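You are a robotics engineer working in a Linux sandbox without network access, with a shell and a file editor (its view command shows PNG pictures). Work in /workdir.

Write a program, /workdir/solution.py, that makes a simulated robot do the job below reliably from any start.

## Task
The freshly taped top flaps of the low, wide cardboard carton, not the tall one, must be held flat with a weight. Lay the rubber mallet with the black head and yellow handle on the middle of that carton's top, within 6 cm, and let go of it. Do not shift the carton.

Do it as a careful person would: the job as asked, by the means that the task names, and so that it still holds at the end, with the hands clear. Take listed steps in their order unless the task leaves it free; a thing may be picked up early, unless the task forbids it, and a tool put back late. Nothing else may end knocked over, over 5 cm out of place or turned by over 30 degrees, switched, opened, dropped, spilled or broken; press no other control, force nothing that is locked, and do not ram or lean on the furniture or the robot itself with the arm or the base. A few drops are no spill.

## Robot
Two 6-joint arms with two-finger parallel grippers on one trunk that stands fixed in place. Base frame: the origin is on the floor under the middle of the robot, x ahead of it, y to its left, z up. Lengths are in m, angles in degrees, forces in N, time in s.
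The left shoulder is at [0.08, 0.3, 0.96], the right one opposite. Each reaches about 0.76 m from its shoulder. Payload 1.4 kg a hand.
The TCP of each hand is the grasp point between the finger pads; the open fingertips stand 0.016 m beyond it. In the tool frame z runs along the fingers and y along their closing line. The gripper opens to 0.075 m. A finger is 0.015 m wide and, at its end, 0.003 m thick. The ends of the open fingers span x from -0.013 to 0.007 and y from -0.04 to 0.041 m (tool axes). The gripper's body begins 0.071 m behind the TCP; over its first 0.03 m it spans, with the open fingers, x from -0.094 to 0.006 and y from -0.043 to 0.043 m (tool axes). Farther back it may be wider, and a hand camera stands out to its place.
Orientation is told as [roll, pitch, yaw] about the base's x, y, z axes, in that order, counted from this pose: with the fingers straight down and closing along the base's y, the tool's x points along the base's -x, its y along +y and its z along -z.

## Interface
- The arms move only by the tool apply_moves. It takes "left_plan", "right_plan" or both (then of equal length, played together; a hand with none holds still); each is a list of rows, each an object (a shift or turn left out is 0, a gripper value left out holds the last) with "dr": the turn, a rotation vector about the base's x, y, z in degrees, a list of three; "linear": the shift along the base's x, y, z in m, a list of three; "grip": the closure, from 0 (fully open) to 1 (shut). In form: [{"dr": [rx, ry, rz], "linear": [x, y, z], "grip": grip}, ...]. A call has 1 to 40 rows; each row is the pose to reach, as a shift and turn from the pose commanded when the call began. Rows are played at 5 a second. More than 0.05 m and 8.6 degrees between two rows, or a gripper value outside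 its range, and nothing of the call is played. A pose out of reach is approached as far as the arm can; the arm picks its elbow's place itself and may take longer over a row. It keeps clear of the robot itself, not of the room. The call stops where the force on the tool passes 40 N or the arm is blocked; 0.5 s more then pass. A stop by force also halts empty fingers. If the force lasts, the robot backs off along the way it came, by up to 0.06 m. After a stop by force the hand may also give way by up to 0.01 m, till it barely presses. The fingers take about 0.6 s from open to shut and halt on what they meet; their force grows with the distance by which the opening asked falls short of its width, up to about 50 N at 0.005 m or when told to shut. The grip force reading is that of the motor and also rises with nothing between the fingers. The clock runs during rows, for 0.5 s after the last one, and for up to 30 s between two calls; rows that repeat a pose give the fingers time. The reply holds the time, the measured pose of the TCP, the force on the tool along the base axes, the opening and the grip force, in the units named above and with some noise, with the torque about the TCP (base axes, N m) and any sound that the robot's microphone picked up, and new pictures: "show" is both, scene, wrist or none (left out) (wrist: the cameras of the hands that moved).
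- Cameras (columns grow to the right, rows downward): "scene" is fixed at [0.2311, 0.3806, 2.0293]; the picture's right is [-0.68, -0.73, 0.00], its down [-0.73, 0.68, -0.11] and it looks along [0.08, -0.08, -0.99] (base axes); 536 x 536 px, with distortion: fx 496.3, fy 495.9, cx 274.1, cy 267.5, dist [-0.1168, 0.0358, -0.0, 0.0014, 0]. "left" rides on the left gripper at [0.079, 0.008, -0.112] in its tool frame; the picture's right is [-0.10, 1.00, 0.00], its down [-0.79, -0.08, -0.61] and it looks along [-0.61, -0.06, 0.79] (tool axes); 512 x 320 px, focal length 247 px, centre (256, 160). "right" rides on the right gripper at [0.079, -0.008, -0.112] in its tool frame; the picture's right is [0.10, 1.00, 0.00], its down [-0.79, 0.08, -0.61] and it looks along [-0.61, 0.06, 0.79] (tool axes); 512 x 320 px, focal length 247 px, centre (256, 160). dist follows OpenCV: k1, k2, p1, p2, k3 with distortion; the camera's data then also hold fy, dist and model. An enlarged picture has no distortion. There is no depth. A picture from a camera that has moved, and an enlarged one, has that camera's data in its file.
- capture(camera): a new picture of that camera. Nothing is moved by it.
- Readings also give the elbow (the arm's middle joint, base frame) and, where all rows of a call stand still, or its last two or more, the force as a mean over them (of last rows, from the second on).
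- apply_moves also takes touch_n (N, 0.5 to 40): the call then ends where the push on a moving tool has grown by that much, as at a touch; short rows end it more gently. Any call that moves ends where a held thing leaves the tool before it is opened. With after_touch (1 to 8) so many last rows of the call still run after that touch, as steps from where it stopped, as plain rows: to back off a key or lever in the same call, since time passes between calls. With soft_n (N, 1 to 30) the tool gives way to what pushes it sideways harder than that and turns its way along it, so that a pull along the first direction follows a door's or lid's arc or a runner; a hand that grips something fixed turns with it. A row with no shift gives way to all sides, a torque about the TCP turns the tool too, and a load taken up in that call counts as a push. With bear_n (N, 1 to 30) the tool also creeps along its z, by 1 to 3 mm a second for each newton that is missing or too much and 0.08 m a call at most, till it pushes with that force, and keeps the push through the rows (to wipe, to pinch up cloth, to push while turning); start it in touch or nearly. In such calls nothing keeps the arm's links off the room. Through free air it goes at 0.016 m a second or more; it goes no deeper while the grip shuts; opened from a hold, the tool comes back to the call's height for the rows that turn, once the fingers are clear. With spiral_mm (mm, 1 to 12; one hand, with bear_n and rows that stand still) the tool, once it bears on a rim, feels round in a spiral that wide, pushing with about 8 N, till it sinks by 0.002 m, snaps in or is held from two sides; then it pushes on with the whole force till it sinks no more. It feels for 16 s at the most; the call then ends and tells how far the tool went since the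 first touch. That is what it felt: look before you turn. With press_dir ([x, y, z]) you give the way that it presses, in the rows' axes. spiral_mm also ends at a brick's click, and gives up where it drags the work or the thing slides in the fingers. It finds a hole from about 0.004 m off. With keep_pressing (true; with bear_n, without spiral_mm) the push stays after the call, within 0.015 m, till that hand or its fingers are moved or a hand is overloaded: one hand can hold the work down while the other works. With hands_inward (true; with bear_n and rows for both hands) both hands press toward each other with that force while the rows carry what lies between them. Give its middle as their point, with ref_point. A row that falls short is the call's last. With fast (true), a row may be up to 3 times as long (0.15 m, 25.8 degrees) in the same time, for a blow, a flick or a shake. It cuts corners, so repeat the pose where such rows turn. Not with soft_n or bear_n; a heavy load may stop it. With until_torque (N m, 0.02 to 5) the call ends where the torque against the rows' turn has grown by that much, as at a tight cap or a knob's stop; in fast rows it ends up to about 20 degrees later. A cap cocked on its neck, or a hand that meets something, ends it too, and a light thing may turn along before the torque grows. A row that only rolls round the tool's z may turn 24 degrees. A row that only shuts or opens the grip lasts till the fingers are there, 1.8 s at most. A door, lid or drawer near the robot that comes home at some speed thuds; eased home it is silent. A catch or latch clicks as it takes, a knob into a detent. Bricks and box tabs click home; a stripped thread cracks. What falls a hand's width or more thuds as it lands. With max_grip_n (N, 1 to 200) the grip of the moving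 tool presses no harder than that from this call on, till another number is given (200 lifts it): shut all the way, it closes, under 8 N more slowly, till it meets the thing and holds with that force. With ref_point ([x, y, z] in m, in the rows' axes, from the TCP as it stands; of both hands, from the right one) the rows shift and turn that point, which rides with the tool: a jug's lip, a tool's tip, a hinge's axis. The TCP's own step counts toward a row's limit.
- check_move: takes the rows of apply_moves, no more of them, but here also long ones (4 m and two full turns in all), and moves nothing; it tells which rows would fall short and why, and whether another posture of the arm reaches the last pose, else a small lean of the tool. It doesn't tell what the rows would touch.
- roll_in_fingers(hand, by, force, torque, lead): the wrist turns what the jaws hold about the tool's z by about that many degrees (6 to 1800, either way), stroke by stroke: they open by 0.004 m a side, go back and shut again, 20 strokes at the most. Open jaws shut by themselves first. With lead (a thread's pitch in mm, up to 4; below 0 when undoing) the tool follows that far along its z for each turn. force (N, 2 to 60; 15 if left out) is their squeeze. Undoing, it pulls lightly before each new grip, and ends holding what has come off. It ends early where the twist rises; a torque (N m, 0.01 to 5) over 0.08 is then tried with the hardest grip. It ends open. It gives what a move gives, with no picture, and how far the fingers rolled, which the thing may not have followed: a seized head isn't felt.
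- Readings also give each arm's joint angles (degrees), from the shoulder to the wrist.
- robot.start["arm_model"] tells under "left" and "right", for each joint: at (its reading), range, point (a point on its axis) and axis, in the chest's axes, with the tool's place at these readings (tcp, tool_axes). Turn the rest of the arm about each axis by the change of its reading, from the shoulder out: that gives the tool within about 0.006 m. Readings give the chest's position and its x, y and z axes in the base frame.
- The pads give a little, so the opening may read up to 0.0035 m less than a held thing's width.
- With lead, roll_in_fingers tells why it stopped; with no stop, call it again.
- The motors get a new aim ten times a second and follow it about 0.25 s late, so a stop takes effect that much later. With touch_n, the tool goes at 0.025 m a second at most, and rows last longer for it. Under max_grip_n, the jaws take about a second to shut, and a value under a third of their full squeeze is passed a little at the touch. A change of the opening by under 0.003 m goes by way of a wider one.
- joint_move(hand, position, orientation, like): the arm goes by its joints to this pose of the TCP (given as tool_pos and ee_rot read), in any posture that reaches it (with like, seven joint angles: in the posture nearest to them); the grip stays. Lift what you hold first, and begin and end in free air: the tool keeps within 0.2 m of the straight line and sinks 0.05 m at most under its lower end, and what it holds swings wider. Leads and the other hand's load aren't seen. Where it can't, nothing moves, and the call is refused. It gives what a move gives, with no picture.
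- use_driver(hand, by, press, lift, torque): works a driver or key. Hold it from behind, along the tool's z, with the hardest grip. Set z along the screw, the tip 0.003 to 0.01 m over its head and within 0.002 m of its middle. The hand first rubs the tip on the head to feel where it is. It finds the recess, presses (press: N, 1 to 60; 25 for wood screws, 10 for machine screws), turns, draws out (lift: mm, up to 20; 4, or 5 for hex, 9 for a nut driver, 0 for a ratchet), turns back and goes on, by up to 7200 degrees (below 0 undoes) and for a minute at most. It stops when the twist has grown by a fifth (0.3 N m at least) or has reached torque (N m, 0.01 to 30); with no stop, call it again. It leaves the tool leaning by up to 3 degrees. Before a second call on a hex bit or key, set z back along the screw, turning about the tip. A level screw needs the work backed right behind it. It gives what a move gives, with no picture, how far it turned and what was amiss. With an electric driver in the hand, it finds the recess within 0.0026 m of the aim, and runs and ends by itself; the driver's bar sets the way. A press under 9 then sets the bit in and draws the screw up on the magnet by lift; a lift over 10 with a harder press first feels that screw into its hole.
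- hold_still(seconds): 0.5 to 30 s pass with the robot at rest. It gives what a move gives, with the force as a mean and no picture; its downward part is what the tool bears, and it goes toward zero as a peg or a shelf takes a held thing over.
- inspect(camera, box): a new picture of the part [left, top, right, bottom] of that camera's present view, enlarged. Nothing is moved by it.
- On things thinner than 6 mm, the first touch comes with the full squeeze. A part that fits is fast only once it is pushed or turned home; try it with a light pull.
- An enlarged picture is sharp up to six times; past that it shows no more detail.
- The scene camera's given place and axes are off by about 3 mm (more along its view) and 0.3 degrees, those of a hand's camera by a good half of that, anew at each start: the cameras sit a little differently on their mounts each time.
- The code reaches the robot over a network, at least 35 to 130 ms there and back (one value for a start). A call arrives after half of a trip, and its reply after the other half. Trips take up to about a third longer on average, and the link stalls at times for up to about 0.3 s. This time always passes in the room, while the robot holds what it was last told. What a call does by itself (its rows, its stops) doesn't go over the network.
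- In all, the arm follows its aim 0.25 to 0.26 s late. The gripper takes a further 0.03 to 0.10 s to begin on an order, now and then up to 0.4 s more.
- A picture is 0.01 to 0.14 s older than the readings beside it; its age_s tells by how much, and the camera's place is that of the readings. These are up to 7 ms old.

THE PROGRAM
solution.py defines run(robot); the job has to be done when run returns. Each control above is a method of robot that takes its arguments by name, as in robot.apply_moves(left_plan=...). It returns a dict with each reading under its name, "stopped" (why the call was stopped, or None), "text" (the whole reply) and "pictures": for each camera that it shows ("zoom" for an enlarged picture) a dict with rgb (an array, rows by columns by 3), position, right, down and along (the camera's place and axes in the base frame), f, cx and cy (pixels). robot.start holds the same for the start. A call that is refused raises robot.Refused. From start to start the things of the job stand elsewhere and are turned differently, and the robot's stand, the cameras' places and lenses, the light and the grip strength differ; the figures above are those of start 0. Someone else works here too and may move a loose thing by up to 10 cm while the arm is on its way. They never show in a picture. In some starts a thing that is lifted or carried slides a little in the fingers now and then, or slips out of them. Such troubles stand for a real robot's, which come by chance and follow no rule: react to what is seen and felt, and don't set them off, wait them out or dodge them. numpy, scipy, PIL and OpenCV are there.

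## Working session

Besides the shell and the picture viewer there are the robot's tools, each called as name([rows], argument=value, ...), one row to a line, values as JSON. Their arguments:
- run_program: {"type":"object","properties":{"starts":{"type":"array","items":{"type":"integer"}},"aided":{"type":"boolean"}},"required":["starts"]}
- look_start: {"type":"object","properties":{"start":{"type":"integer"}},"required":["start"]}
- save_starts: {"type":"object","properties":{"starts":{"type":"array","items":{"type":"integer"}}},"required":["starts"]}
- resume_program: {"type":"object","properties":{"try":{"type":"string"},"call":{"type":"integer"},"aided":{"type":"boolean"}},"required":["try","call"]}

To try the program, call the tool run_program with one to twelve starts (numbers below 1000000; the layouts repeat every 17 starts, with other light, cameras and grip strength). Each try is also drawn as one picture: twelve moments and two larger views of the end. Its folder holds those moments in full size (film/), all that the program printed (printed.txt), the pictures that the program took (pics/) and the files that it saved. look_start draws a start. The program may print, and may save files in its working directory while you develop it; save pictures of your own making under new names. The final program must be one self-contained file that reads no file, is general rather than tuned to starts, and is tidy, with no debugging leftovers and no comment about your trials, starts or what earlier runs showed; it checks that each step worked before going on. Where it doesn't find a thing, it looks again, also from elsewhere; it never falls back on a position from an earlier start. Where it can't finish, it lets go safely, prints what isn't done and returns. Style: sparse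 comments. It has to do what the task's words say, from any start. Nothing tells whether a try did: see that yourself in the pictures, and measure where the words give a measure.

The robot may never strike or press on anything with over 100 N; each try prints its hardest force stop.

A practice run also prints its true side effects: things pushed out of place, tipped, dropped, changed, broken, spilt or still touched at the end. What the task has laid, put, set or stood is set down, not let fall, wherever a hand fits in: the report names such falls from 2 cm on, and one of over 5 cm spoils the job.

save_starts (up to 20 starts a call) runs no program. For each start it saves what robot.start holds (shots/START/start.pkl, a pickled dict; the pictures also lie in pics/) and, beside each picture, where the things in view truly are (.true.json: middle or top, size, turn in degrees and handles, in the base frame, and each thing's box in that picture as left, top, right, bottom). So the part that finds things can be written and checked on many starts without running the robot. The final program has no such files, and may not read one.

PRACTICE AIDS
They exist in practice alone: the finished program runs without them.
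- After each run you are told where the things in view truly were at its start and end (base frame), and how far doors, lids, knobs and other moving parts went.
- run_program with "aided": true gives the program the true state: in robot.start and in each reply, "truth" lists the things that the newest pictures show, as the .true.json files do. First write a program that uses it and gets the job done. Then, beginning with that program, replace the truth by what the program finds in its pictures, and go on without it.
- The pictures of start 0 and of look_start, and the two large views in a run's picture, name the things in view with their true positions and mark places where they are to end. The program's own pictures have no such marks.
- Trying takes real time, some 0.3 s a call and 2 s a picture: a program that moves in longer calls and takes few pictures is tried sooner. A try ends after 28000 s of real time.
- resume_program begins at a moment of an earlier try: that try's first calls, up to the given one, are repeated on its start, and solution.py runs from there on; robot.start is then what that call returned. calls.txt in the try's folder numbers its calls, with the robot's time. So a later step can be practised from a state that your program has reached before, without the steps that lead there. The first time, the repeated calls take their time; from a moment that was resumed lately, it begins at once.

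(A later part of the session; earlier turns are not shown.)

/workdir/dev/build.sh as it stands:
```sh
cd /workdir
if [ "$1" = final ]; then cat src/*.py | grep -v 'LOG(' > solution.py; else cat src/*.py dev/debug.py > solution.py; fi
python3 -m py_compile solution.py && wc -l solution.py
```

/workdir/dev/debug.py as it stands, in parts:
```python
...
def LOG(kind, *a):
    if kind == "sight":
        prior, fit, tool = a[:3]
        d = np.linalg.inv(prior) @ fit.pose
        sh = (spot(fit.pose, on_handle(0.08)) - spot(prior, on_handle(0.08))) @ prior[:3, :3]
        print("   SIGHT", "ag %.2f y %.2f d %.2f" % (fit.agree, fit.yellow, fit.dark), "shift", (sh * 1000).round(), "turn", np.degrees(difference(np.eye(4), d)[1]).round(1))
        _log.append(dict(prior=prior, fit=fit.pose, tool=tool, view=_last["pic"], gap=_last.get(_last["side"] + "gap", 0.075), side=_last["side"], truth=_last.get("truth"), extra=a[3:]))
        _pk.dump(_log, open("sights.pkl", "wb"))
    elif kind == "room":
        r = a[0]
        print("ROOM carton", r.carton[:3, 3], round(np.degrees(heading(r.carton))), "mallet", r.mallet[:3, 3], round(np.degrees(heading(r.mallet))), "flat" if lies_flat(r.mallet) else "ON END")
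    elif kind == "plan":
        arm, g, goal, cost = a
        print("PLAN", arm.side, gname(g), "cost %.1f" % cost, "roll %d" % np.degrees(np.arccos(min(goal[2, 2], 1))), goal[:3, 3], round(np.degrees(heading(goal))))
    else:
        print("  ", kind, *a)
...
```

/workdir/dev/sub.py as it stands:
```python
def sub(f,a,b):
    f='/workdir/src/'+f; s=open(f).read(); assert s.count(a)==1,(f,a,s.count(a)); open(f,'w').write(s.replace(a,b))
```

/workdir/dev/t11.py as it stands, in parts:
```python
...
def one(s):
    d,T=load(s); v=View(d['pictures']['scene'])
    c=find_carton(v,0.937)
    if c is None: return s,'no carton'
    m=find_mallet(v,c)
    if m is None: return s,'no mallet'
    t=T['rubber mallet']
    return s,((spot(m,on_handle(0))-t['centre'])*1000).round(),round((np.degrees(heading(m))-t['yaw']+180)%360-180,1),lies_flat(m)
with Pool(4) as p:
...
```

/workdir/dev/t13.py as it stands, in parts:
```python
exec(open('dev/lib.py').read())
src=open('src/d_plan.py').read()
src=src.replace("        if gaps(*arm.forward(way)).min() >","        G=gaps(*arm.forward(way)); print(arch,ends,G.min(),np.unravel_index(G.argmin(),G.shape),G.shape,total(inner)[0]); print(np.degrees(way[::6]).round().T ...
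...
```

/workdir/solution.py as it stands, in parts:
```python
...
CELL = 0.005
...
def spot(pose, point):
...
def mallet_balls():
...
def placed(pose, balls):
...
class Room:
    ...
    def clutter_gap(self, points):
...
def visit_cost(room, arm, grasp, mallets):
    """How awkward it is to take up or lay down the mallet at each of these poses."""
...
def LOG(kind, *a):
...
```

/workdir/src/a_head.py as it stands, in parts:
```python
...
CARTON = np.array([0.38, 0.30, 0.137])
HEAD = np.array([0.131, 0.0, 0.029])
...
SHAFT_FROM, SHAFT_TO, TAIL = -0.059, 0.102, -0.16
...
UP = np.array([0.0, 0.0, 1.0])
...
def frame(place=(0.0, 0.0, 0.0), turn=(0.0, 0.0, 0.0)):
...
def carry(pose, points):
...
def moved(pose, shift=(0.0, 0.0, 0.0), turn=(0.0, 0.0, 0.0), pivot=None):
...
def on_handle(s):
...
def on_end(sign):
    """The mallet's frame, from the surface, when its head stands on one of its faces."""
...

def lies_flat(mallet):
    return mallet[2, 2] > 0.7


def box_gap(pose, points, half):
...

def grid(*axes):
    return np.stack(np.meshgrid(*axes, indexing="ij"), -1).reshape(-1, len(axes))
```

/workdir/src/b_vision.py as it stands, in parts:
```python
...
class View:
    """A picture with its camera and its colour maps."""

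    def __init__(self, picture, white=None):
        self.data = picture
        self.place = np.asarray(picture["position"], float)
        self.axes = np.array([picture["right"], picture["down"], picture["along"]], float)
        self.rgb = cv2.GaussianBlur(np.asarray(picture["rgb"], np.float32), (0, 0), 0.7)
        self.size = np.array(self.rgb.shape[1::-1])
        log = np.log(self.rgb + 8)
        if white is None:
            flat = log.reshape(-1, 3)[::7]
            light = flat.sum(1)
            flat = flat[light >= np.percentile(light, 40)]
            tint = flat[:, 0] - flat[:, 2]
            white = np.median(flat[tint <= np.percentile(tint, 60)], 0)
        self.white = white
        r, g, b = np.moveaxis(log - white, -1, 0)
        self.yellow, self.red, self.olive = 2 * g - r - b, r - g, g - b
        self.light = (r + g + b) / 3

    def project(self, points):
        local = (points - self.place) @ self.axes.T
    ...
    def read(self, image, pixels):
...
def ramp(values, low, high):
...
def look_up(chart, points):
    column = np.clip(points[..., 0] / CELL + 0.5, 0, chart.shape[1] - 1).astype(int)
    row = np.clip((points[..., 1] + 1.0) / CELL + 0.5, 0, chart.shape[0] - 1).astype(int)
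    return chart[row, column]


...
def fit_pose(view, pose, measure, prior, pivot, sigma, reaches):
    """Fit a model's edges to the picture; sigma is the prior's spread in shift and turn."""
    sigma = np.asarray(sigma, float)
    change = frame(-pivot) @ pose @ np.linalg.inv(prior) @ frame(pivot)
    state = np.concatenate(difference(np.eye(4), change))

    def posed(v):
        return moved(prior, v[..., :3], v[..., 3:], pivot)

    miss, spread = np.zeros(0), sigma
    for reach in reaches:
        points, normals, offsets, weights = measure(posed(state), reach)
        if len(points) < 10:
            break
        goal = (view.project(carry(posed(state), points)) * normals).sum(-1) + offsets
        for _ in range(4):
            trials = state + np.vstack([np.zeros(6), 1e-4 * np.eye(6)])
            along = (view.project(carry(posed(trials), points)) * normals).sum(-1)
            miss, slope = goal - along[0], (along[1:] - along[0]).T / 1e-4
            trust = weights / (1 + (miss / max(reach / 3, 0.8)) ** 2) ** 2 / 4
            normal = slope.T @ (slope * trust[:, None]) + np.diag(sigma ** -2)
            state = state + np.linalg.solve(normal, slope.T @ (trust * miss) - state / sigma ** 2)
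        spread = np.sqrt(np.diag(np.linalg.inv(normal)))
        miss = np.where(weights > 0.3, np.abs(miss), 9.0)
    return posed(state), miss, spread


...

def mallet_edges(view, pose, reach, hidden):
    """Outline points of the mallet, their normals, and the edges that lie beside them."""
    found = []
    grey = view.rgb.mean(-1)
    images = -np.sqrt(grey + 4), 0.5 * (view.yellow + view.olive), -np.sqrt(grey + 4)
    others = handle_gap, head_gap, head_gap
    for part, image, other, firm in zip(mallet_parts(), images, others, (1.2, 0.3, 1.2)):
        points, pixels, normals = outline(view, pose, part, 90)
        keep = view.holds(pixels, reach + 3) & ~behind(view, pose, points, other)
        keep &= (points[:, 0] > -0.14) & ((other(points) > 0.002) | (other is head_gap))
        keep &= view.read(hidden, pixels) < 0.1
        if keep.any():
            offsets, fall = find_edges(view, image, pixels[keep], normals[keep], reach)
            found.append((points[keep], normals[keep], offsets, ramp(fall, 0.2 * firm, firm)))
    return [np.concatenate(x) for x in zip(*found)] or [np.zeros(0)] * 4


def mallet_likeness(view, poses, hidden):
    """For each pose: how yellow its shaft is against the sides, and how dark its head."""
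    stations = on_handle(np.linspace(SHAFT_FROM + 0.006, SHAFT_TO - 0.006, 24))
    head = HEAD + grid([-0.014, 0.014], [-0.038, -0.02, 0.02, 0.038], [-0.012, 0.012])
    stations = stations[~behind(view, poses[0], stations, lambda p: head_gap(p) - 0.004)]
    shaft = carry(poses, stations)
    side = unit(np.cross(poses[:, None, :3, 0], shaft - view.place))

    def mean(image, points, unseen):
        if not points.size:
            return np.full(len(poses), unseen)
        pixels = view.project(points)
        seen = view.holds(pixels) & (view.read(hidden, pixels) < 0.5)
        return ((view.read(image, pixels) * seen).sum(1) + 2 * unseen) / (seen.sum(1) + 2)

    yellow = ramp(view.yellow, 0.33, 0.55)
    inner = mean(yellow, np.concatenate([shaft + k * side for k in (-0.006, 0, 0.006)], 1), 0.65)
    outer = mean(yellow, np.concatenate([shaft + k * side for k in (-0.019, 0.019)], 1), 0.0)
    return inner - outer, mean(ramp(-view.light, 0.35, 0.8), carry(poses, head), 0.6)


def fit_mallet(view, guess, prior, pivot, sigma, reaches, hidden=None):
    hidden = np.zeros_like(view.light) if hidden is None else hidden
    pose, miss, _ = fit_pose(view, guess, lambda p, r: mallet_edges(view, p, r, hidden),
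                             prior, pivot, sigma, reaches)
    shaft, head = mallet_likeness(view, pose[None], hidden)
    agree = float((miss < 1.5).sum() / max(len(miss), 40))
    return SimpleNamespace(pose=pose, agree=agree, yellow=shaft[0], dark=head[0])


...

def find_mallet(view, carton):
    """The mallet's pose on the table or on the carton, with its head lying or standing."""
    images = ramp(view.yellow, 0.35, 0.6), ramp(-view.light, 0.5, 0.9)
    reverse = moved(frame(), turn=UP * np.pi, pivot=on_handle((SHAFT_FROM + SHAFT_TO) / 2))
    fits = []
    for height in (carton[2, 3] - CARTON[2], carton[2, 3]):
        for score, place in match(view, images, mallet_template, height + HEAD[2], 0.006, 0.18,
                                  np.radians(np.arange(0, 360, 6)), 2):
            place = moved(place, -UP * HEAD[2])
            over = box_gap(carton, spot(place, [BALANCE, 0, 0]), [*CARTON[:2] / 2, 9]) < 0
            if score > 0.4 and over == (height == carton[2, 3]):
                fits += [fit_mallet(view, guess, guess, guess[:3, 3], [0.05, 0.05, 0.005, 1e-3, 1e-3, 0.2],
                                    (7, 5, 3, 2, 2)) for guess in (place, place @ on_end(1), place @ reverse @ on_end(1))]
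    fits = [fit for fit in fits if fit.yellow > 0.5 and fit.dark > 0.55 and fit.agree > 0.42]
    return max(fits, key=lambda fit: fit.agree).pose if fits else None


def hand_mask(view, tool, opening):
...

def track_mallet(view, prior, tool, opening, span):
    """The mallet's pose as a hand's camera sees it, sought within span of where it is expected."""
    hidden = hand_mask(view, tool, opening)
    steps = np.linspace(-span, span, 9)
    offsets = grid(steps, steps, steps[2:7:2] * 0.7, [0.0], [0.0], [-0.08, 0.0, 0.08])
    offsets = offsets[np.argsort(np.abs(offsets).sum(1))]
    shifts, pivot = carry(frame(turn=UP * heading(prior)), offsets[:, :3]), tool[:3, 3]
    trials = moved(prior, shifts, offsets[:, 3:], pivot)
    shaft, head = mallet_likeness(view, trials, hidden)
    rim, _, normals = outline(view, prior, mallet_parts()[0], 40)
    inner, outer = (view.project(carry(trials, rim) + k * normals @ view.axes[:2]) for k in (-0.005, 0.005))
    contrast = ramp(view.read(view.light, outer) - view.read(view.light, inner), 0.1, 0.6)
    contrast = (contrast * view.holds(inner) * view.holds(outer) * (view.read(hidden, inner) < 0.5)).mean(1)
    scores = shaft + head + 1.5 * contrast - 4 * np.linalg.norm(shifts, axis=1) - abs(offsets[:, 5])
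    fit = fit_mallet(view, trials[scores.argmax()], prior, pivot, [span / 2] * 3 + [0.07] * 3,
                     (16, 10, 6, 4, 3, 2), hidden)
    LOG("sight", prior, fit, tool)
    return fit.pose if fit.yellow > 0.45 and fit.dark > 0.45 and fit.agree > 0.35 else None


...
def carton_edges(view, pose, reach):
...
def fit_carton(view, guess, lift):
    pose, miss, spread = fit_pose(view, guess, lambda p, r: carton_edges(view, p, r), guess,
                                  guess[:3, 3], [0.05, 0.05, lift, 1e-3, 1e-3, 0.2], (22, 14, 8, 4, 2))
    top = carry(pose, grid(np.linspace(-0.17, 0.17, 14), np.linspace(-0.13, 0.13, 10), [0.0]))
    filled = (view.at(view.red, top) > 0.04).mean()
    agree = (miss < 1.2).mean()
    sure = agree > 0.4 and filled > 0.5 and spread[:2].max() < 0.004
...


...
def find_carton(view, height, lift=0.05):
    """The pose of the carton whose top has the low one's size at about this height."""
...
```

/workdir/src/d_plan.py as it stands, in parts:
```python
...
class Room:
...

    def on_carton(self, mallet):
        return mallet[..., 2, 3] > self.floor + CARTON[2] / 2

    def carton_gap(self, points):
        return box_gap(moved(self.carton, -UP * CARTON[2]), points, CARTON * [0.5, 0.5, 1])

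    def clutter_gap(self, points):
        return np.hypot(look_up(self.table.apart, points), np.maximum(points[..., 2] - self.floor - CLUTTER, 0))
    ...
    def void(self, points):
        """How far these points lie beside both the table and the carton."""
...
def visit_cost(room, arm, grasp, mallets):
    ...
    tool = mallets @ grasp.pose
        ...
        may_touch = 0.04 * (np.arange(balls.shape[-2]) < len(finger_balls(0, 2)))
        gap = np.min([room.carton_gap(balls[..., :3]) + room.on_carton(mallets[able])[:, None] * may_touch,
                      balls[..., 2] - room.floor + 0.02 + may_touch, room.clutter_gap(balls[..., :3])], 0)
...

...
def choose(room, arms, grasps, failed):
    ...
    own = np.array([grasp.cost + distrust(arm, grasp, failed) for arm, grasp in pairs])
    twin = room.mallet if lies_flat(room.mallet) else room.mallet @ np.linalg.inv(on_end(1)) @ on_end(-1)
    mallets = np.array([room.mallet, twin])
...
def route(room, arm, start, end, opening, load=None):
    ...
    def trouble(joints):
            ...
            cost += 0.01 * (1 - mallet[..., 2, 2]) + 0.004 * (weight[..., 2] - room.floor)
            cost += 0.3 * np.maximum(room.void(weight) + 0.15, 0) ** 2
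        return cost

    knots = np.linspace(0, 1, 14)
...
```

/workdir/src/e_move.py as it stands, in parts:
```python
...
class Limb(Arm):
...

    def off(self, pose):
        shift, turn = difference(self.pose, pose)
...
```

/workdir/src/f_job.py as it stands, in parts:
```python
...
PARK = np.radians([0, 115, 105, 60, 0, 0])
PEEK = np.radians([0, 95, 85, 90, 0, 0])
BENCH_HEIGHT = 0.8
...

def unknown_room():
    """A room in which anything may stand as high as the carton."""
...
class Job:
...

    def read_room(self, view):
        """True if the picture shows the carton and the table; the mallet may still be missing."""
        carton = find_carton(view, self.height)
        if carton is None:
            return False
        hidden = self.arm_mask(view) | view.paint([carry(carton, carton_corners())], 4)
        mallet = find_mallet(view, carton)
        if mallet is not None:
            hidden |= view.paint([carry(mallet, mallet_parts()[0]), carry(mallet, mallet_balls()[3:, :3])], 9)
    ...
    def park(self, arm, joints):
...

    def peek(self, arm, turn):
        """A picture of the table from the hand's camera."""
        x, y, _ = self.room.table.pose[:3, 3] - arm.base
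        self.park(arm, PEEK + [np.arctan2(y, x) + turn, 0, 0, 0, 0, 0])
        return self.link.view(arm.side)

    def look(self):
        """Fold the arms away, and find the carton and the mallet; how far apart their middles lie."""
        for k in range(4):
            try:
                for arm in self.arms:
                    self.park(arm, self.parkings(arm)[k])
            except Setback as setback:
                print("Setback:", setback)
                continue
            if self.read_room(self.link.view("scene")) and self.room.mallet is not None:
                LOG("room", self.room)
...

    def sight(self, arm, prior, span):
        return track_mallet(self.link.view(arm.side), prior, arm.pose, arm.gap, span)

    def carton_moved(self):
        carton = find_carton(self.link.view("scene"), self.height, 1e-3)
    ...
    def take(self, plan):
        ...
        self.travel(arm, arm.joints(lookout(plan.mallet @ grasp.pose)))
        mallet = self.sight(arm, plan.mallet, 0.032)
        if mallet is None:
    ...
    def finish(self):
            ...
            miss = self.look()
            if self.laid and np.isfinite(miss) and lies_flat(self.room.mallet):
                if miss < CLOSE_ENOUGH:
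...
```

View /workdir/v.png

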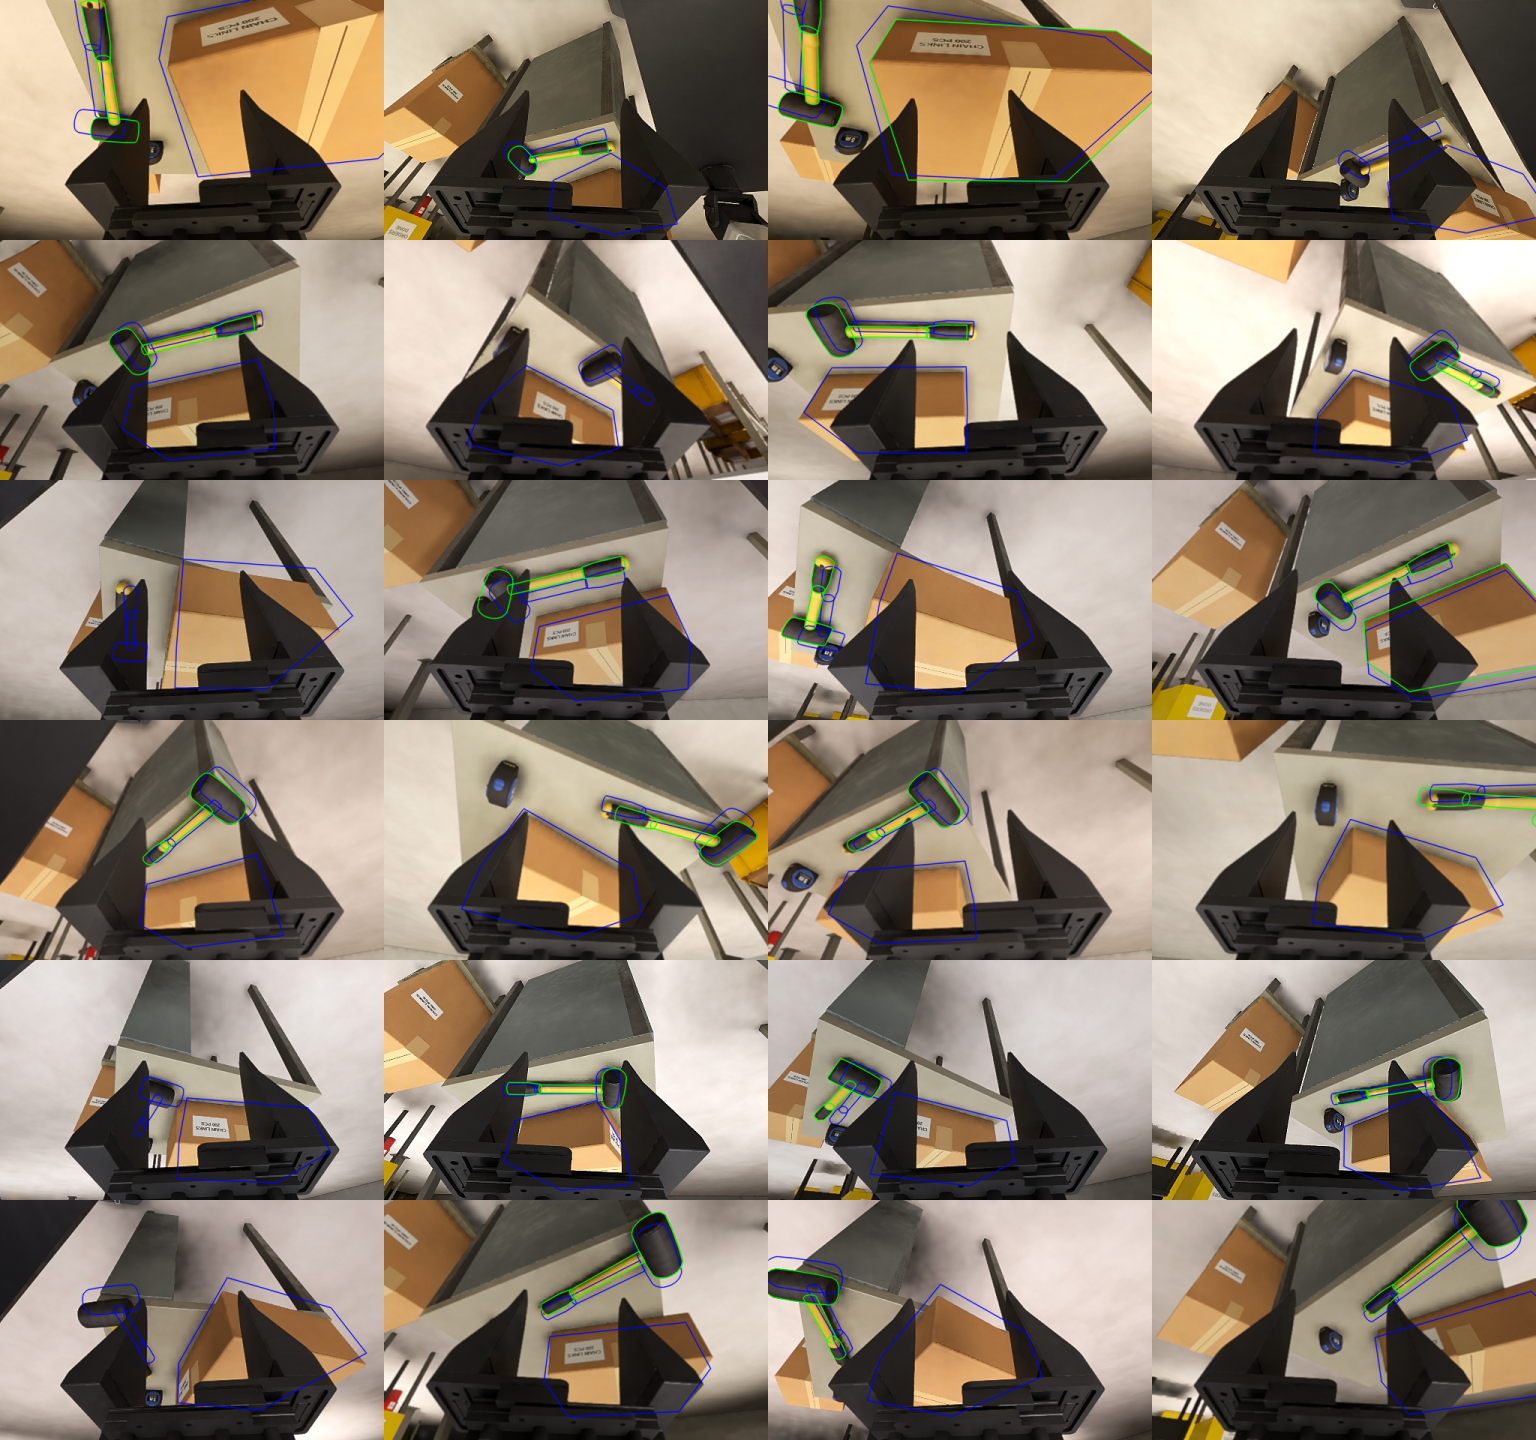

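```bash
cd /workdir && cp -r src src_old2 && python3 - <<'EOF'
exec(open('dev/sub.py').read())
V='b_vision.py'
s=open('src/a_head.py').read()+open('src/'+V).read()
import re
def anysub(a,b):
    for f in ('a_head.py',V):
        if a in open('src/'+f).read(): return sub(f,a,b)
    raise SystemExit('missing '+a)
anysub('''"""A picture with its camera and its colour maps."""''','''"""A picture with its camera, its colour maps and the mask of what the hand hides in it."""''')
anysub('''        self.light = (r + g + b) / 3
''','''        self.light = (r + g + b) / 3
        self.hidden = np.zeros(self.light.shape, np.uint8)
''')
anysub('def mallet_edges(view, pose, reach, hidden):','def mallet_edges(view, pose, reach):')
anysub('keep &= view.read(hidden, pixels) < 0.1','keep &= view.read(view.hidden, pixels) < 0.1')
anysub('def mallet_likeness(view, poses, hidden):','def mallet_likeness(view, poses):')
anysub('(view.read(hidden, pixels) < 0.5)','(view.read(view.hidden, pixels) < 0.5)')
anysub('''def fit_mallet(view, guess, prior, pivot, sigma, reaches, hidden=None):
    hidden = np.zeros_like(view.light) if hidden is None else hidden
    pose, miss, _ = fit_pose(view, guess, lambda p, r: mallet_edges(view, p, r, hidden),
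                             prior, pivot, sigma, reaches)
    shaft, head = mallet_likeness(view, pose[None], hidden)
''','''def fit_mallet(view, guess, prior, pivot, sigma, reaches):
    pose, miss, _ = fit_pose(view, guess, mallet_edges, prior, pivot, sigma, reaches)
    shaft, head = mallet_likeness(view, pose[None])
''')
anysub('measure(posed(state), reach)','measure(view, posed(state), reach)')
anysub('''    pose, miss, spread = fit_pose(view, guess, lambda p, r: carton_edges(view, p, r), guess,
                                  guess[:3, 3], [0.05, 0.05, lift, 1e-3, 1e-3, 0.2], (22, 14, 8, 4, 2))
''','''    pose, miss, spread = fit_pose(view, guess, carton_edges, guess, guess[:3, 3],
                                  [0.05, 0.05, lift, 1e-3, 1e-3, 0.2], (22, 14, 8, 4, 2))
''')
anysub('''def track_mallet(view, prior, tool, opening, span):
    """The mallet's pose as a hand's camera sees it, sought within span of where it is expected."""
    hidden = hand_mask(view, tool, opening)
''','''def track_mallet(view, prior, tool, span):
    """The mallet's pose as a hand's camera sees it, sought within span of where it is expected."""
''')
anysub('mallet_likeness(view, trials, hidden)','mallet_likeness(view, trials)')
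anysub('(view.read(hidden, inner) < 0.5)','(view.read(view.hidden, inner) < 0.5)')
anysub('''[span / 2] * 3 + [0.07] * 3,
                     (16, 10, 6, 4, 3, 2), hidden)''','''[span / 2] * 3 + [0.07] * 3, (16, 10, 6, 4, 3, 2))''')
anysub('''def find_mallet(view, carton):
    """The mallet's pose on the table or on the carton, with its head lying or standing."""
    images = ramp(view.yellow, 0.35, 0.6), ramp(-view.light, 0.5, 0.9)
''','''def leaning(view, carton, place):
    """The likeliest pose near this one, if any, with the handle propped on the carton."""
    steps = np.linspace(-0.05, 0.05, 11)
    x, y, turn, pitch = grid(steps, steps, 10 * steps, np.radians(np.arange(16, 61, 4))).T
    poses = place @ frame(HEAD + np.stack([x, y, 0 * x], -1), turn[:, None] * UP)
    poses = poses @ frame(turn=pitch[:, None] * [0, 1, 0]) @ frame(-HEAD)
    gap = carton_gap(carton, carry(poses, on_handle(np.linspace(TAIL + 0.01, HEAD[0], 15)))).min(1)
    poses = poses[np.abs(gap - 0.013) < 0.008]
    return [poses[sum(mallet_likeness(view, poses)).argmax()]] if len(poses) else []


def find_mallet(view, carton):
    """The mallet's pose on the table or on the carton: lying, leaning, or with its head on end."""
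    images = [image * (1 - view.hidden) for image in (ramp(view.yellow, 0.35, 0.6), ramp(-view.light, 0.5, 0.9))]
''')
anysub('''                fits += [fit_mallet(view, guess, guess, guess[:3, 3], [0.05, 0.05, 0.005, 1e-3, 1e-3, 0.2],
                                    (7, 5, 3, 2, 2)) for guess in (place, place @ on_end(1), place @ reverse @ on_end(1))]
    fits = [fit for fit in fits if fit.yellow > 0.5 and fit.dark > 0.55 and fit.agree > 0.42]
''','''                guesses += [place, place @ on_end(1), place @ reverse @ on_end(1)]
                guesses += [] if over else leaning(view, carton, place)
    fits = [fit_mallet(view, guess, guess, guess[:3, 3], [0.05, 0.05, 0.005, 1e-3, 1e-3, 0.2], (7, 5, 3, 2, 2))
            for guess in guesses]
    fits = [fit for fit in fits if fit.yellow > 0.5 and fit.dark > 0.55 and fit.agree > 0.42]
''')
anysub('''    fits = []
    for height''','''    guesses = []
    for height''')
anysub('''def grid(*axes):''','''def carton_gap(carton, points):
    return box_gap(moved(carton, -UP * CARTON[2]), points, CARTON * [0.5, 0.5, 1])


def grid(*axes):''')
anysub('''def lies_flat(mallet):
    return mallet[2, 2] > 0.7
''','''def stands(mallet):
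    return abs(mallet[2, 1]) > 0.7
''')
P='d_plan.py'
sub(P,'''    def carton_gap(self, points):
        return box_gap(moved(self.carton, -UP * CARTON[2]), points, CARTON * [0.5, 0.5, 1])

''','')
t=open('src/'+P).read().replace('room.carton_gap(','carton_gap(room.carton, '); open('src/'+P,'w').write(t)
sub(P,'twin = room.mallet if lies_flat(room.mallet) else room.mallet @ np.linalg.inv(on_end(1)) @ on_end(-1)','twin = room.mallet @ np.linalg.inv(on_end(1)) @ on_end(-1) if stands(room.mallet) else room.mallet')
sub(P,'''    def on_carton(self, mallet):
        return mallet[..., 2, 3] > self.floor + CARTON[2] / 2
''','''    def on_carton(self, pose):
        return pose[..., 2, 3] > self.floor + CARTON[2] - 0.025
''')
sub(P,'''            cost += 0.3 * np.maximum(room.void(weight) + 0.15, 0) ** 2
''','''            cost += 0.3 * np.maximum(room.void(weight) + 0.15, 0) ** 2
            cost += 0.3 * np.maximum(0.12 - look_up(room.table.apart, weight), 0) ** 2
''')
sub('e_move.py','''    def off(self, pose):''','''    def view(self):
        view = self.link.view(self.side)
        view.hidden = hand_mask(view, self.pose, self.gap)
        return view

    def sight(self, mallet, span):
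        return track_mallet(self.view(), mallet, self.pose, span)

    def off(self, pose):''')
J='f_job.py'
sub(J,'''    def sight(self, arm, prior, span):
        return track_mallet(self.link.view(arm.side), prior, arm.pose, arm.gap, span)

''','')
t=open('src/'+J).read().replace('self.sight(arm, ','arm.sight(').replace('and lies_flat(','and not stands('); open('src/'+J,'w').write(t)
sub(J,'PEEK = np.radians([0, 95, 85, 90, 0, 0])','PEEKS = np.radians([[0, 100, 72, 88, 0, 0], [0, 95, 85, 88, 0, 0]])')
sub(J,'''    def peek(self, arm, turn):''','''    def peek(self, arm, posture):''')
sub(J,'''        self.park(arm, PEEK + [np.arctan2(y, x) + turn, 0, 0, 0, 0, 0])
        return self.link.view(arm.side)''','''        self.park(arm, posture + [np.arctan2(y, x), 0, 0, 0, 0, 0])
        return arm.view()''')
sub(J,'''        for k in range(4):
            try:
                for arm in self.arms:
''','''        for k in range(4):
            peeks = []
            try:
                for arm in self.arms:
                    if k >= 2:
                        peeks.append(self.peek(arm, PEEKS[k - 2]))
''')
sub(J,'self.read_room(self.link.view("scene")) and','self.read_room(self.link.view("scene"), peeks) and')
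sub(J,'''    def read_room(self, view):
        """True if the picture shows the carton and the table; the mallet may still be missing."""
        carton = find_carton(view, self.height)
''','''    def read_room(self, view, peeks=()):
        """True if the pictures show the carton and the table; the mallet may still be missing."""
        carton = first_found(find_carton(each, self.height) for each in (view, *peeks))
''')
sub(J,'        mallet = find_mallet(view, carton)\n','        mallet = first_found(find_mallet(each, carton) for each in (view, *peeks))\n')
sub(J,'''def unknown_room():''','''def first_found(finds):
    return next((find for find in finds if find is not None), None)


def unknown_room():''')
t=open('dev/debug.py').read().replace('"flat" if lies_flat(r.mallet) else "ON END"','"ON END" if stands(r.mallet) else "flat" if r.mallet[2, 2] > 0.99 else "LEANS %d" % np.degrees(np.arccos(r.mallet[2, 2]))'); open('dev/debug.py','w').write(t)
t=open('dev/t11.py').read().replace('lies_flat(m)','round(m[2,2],2)').replace('Pool(4)','Pool(2)'); open('dev/t11.py','w').write(t)
EOF
grep -n "look_up" src/*.py; grep -n "lies_flat" src/*.py dev/*.py; sh dev/build.sh; time python3 dev/t11.py
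```

```text
src/b_vision.py:69:def look_up(chart, points):
src/d_plan.py:17:        return np.hypot(look_up(self.table.apart, points), np.maximum(points[..., 2] - self.floor - CLUTTER, 0))
src/d_plan.py:202:            cost += 0.3 * np.maximum(0.12 - look_up(room.table.apart, weight), 0) ** 2
1264 solution.py
0 [ -3.  -4. -14.] 0.5 1.0 | 1 [  4.   3. -18.] 0.1 1.0 | 2 [ 9.  5. -8.] -0.3 1.0 | 3 [ -7.   5. -15.] 0.3 1.0 | 4 [  3.  -4. -13.] 0.2 1.0 | 5 [  5.   1. -17.] 0.4 1.0 | 6 [ 3.  5. -7.] 0.5 1.0 | 7 [-0.  1. -9.] -0.0 1.0 | 8 [  3.  -2. -19.] -0.3 1.0 | 9 [-0. -1. -8.] -0.0 1.0 | 10 [ 5. -4. -3.] -0.4 1.0 | 11 [  2.  -0. -17.] 0.3 1.0 | 12 [  4.   1. -14.] -0.4 1.0 | 13 [ -3.  -3. -18.] -0.4 1.0 | 14 [ 7. -0. -7.] -0.3 1.0 | 15 [ -2.  -5. -11.] 0.0 1.0 | 16 [ -4.   1. -18.] -0.2 1.0 | 17 [  4.   6. -13.] -0.1 1.0 | 18 [ -5.   3. -10.] 0.1 1.0 | 19 [  3.  -0. -19.] -0.4 1.0 | 20 [-2.  2. -8.] 0.1 1.0 | 21 [  4.  -1. -11.] -0.2 1.0 | 22 [  2.  -3. -12.] 0.6 1.0 | 23 [  3.  -2. -12.] 0.5 1.0 | 24 [ 5. -3. -6.] 0.2 1.0 | 25 [  0.  -3. -11.] -0.3 1.0 | 26 [  1.  -1. -16.] 0.3 1.0 | 27 [-7. -2. -3.] -0.1 1.0 | 28 [ 4. -0. -2.] 0.8 1.0 | 29 [-3.  0. -2.] -0.3 1.0 | 30 [ 5. -3. -0.] 0.0 1.0 | 31 [ -3.   0. -18.] -0.2 1.0 | 32 [ -0.   0. -10.] -0.1 1.0 | 33 [ -1.  -3. -11.] 0.4 1.0 | 34 [ 10.  -1. -19.] -0.2 1.0 | 35 [-7.  8. -2.] 0.2 1.0 | 36 [-12.   6. -14.] -0.2 1.0 | 37 [ -1.  -7. -17.] -0.1 1.0 | 38 [ -5.  -4. -17.] -0.0 1.0 | 39 [ -1.  -5. -11.] 0.2 1.0 | 40 [-0. -7. -5.] 0.4 1.0 | 41 [  1.   1. -13.] 0.4 1.0 | 42 [-13.  -7. -11.] -0.1 1.0 | 43 [ 3. -6. -5.] 0.4 1.0 | 44 [ 3.  2. -5.] -0.0 1.0 | 45 [ 7. -5. -1.] 0.5 1.0 | 46 [ -1.  -0. -11.] -0.4 1.0 | 47 [ 2. -3. -4.] -0.4 1.0 | 48 [  9.  -2. -10.] -0.4 1.0 | 49 [  6.  -2. -12.] 0.0 1.0 | 50 [ 7. -3. -3.] 0.2 1.0 |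 51 [ -0.  -3. -20.] 0.2 1.0 | 52 [  6.   4. -22.] -0.2 1.0 | 53 [-1.  4. -9.] -0.3 1.0 | 54 [ 2. -3. -7.] -0.1 1.0 | 55 [ -5.   3. -15.] 0.0 1.0 | 56 [  4.   2. -14.] 0.8 1.0 | 
[ 0.635 -0.141  0.815] 148.70304019449668 0.01
real	2m15.482s
user	3m51.466s
sys	0m4.171s
```

```bash
cd /workdir && python3 - <<'EOF'
exec(open('dev/sub.py').read())
sub('b_vision.py','''    column = np.clip(points[..., 0] / CELL + 0.5, 0, chart.shape[1] - 1).astype(int)
    row = np.clip((points[..., 1] + 1.0) / CELL + 0.5, 0, chart.shape[0] - 1).astype(int)
    return chart[row, column]
''','''    cells = np.array([points[..., 1] + 1.0, points[..., 0]]) / CELL
    return ndimage.map_coordinates(chart, cells, order=1, mode="nearest")
''')
EOF
cat > dev/exp_lean.py <<'EOF'

_choose, _once = choose, []
def choose(room, arms, grasps, failed):
    if _once and not (len(failed) and room.mallet[2, 2] > 0.99 and len(_once) < 3 and _once[-1] is failed[-1]):
        return _choose(room, arms, grasps, failed)
    rng = np.random.default_rng(int(room.carton[0, 3] * 1e5))
    n = 60000
    places = carry(room.table.pose, np.c_[rng.uniform(-0.23, 0.23, (n, 2)), np.full(n, room.floor - room.table.pose[2, 3] + HEAD[2])])
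    poses = frame(places, rng.uniform(0, 6.283, n)[:, None] * UP) @ frame(turn=np.radians(rng.uniform(26, 42, n))[:, None] * [0, 1, 0]) @ frame(-HEAD)
    gap = carton_gap(room.carton, carry(poses, on_handle(np.linspace(TAIL + 0.01, HEAD[0], 30))))
    balls = placed(poses, mallet_balls())
    ok = (abs(gap.min(1) - 0.022) < 0.004) & (gap.argmin(1) > 3) & (gap.argmin(1) < 12) & (room.clutter_gap(balls[..., :3]).min(1) > 0.07)
    ok &= carton_gap(room.carton, spot(poses, on_handle(TAIL)) - UP * 0.15) < -0.02
    poses = poses[ok]; best = (np.inf,)
    for arm in arms:
        for g in grasps:
            t = g.cost + visit_cost(room, arm, g, room.mallet[None])[0]
            if np.isfinite(t):
                c = t + visit_cost(room, arm, g, poses) + rng.uniform(0, 2, len(poses))
                if c.min() < best[0]: best = (c.min(), arm, g, poses[c.argmin()])
    LOG("plan", best[1], best[2], best[3], best[0])
    _once.append(SimpleNamespace(arm=best[1], grasp=best[2], mallet=room.mallet, goal=best[3]))
    return _once[-1]
EOF
sh dev/build.sh; cat dev/exp_lean.py >> solution.py
```

```text
1263 solution.py
```

run_program(starts=[1,2,4,5,6,9], aided=true)

```text
start 1: the program ran to its end; ended at 157 s after 66 calls; force stops 0; side effects: none; picture: runs/021_start1/film.png
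truly, at the start (base frame, m): rubber mallet middle [0.435, 0.167, 0.819], turned -99.0 degrees; carton middle [0.731, 0.089, 0.859], turned -94.0 degrees; tape measure middle [0.5, -0.171, 0.823], turned 180.0 degrees
truly, at the end (base frame, m): rubber mallet middle [0.724, 0.076, 0.956], turned 68.0 degrees; carton middle [0.73, 0.089, 0.859], turned -94.0 degrees; tape measure middle [0.5, -0.171, 0.823], turned 180.0 degrees
PLAN left lean 12 tilt 9 cam-head s 0.087 cost 0.8 roll 38 [0.533 0.126 0.868] 132
PLAN left lean -54 tilt 0 cam-head s 0.087 cost 3.8 roll 0 [0.721 0.079 0.917] 68
Done: the mallet lies 1.2 cm from the middle of the low carton's top.

start 2: the program ran to its end; ended at 142 s after 64 calls; force stops 0; side effects: none; picture: runs/021_start2/film.png
truly, at the start (base frame, m): rubber mallet middle [0.477, 0.304, 0.819], turned -166.0 degrees; carton middle [0.472, 0.582, 0.859], turned -179.0 degrees
truly, at the end (base frame, m): rubber mallet middle [0.492, 0.549, 0.956], turned 108.0 degrees; carton middle [0.472, 0.582, 0.859], turned -179.0 degrees
PLAN left lean 0 tilt 0 cam-head s 0.089 cost 0.4 roll 38 [0.352 0.365 0.883] -115
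PLAN left lean -12 tilt 18 cam-head s 0.085 cost 2.0 roll 0 [0.49  0.559 0.932] 108
Done: the mallet lies 3.9 cm from the middle of the low carton's top.

start 4: the program ran to its end; ended at 106 s after 41 calls; force stops 0; side effects: none; picture: runs/021_start4/film.png
truly, at the start (base frame, m): rubber mallet middle [0.45, -0.069, 0.819], turned 125.0 degrees; carton middle [0.675, 0.191, 0.859], turned 52.0 degrees; tape measure middle [0.652, -0.228, 0.823], turned -135.0 degrees
truly, at the end (base frame, m): rubber mallet middle [0.688, 0.164, 0.956], turned 115.0 degrees; carton middle [0.675, 0.191, 0.859], turned 52.0 degrees; tape measure middle [0.652, -0.228, 0.823], turned -135.0 degrees
PLAN right lean 0 tilt 0 cam-head s 0.089 cost 0.4 roll 38 [ 0.562 -0.048  0.873] -160
Setback: something has been moved
PLAN left lean -34 tilt -18 cam-head s 0.077 cost 3.7 roll 0 [0.689 0.161 0.922] 116
Done: the mallet lies 3.0 cm from the middle of the low carton's top.

start 5: the program ran to its end; ended at 197 s after 85 calls; force stops 0; side effects: none; picture: runs/021_start5/film.png
truly, at the start (base frame, m): rubber mallet middle [0.408, -0.131, 0.819], turned 149.0 degrees; carton middle [0.648, 0.077, 0.859], turned -56.0 degrees; tape measure middle [0.652, -0.298, 0.823], turned -135.0 degrees
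truly, at the end (base frame, m): rubber mallet middle [0.633, 0.052, 0.956], turned 114.0 degrees; carton middle [0.648, 0.077, 0.859], turned -56.0 degrees
PLAN right lean 0 tilt 0 cam-head s 0.089 cost 0.4 roll 39 [ 0.518 -0.099  0.872] -171
PLAN left lean 44 tilt 0 cam-head s 0.087 cost 2.5 roll 0 [0.679 0.098 0.919] -140
Setback: the fingers do not hold the shaft
PLAN right lean -54 tilt 0 cam-head s 0.087 cost 3.7 roll 0 [0.653 0.06  0.917] 116
Done: the mallet lies 3.0 cm from the middle of the low carton's top.

start 6: the program ran to its end; ended at 159 s after 67 calls; force stops 0; side effects: none; picture: runs/021_start6/film.png
truly, at the start (base frame, m): rubber mallet middle [0.747, -0.318, 0.819], turned -132.0 degrees; carton middle [0.592, -0.002, 0.859], turned -102.0 degrees
truly, at the end (base frame, m): rubber mallet middle [0.582, 0.029, 0.956], turned -75.0 degrees; carton middle [0.592, -0.002, 0.859], turned -102.0 degrees
PLAN right lean 44 tilt -9 cam-head s 0.081 cost 3.8 roll 37 [ 0.646 -0.281  0.876] -77
PLAN right lean 34 tilt 0 cam-head s 0.087 cost 2.3 roll 0 [0.585 0.03  0.928] -72
Done: the mallet lies 3.4 cm from the middle of the low carton's top.

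start 9: the program ran to its end; ended at 155 s after 64 calls; force stops 0; side effects: none; picture: runs/021_start9/film.png
truly, at the start (base frame, m): rubber mallet middle [0.457, -0.202, 0.819], turned 140.0 degrees; carton middle [0.665, 0.105, 0.859], turned 44.0 degrees; tape measure middle [0.65, -0.297, 0.823], turned -135.0 degrees
truly, at the end (base frame, m): rubber mallet middle [0.628, 0.106, 0.956], turned -69.0 degrees; carton middle [0.665, 0.105, 0.859], turned 44.0 degrees
PLAN right lean 0 tilt 0 cam-head s 0.089 cost 0.3 roll 38 [ 0.475 -0.051  0.878] -86
PLAN right lean 54 tilt 0 cam-head s 0.087 cost 4.9 roll 0 [0.638 0.105 0.927] -68
Done: the mallet lies 3.6 cm from the middle of the low carton's top.
```

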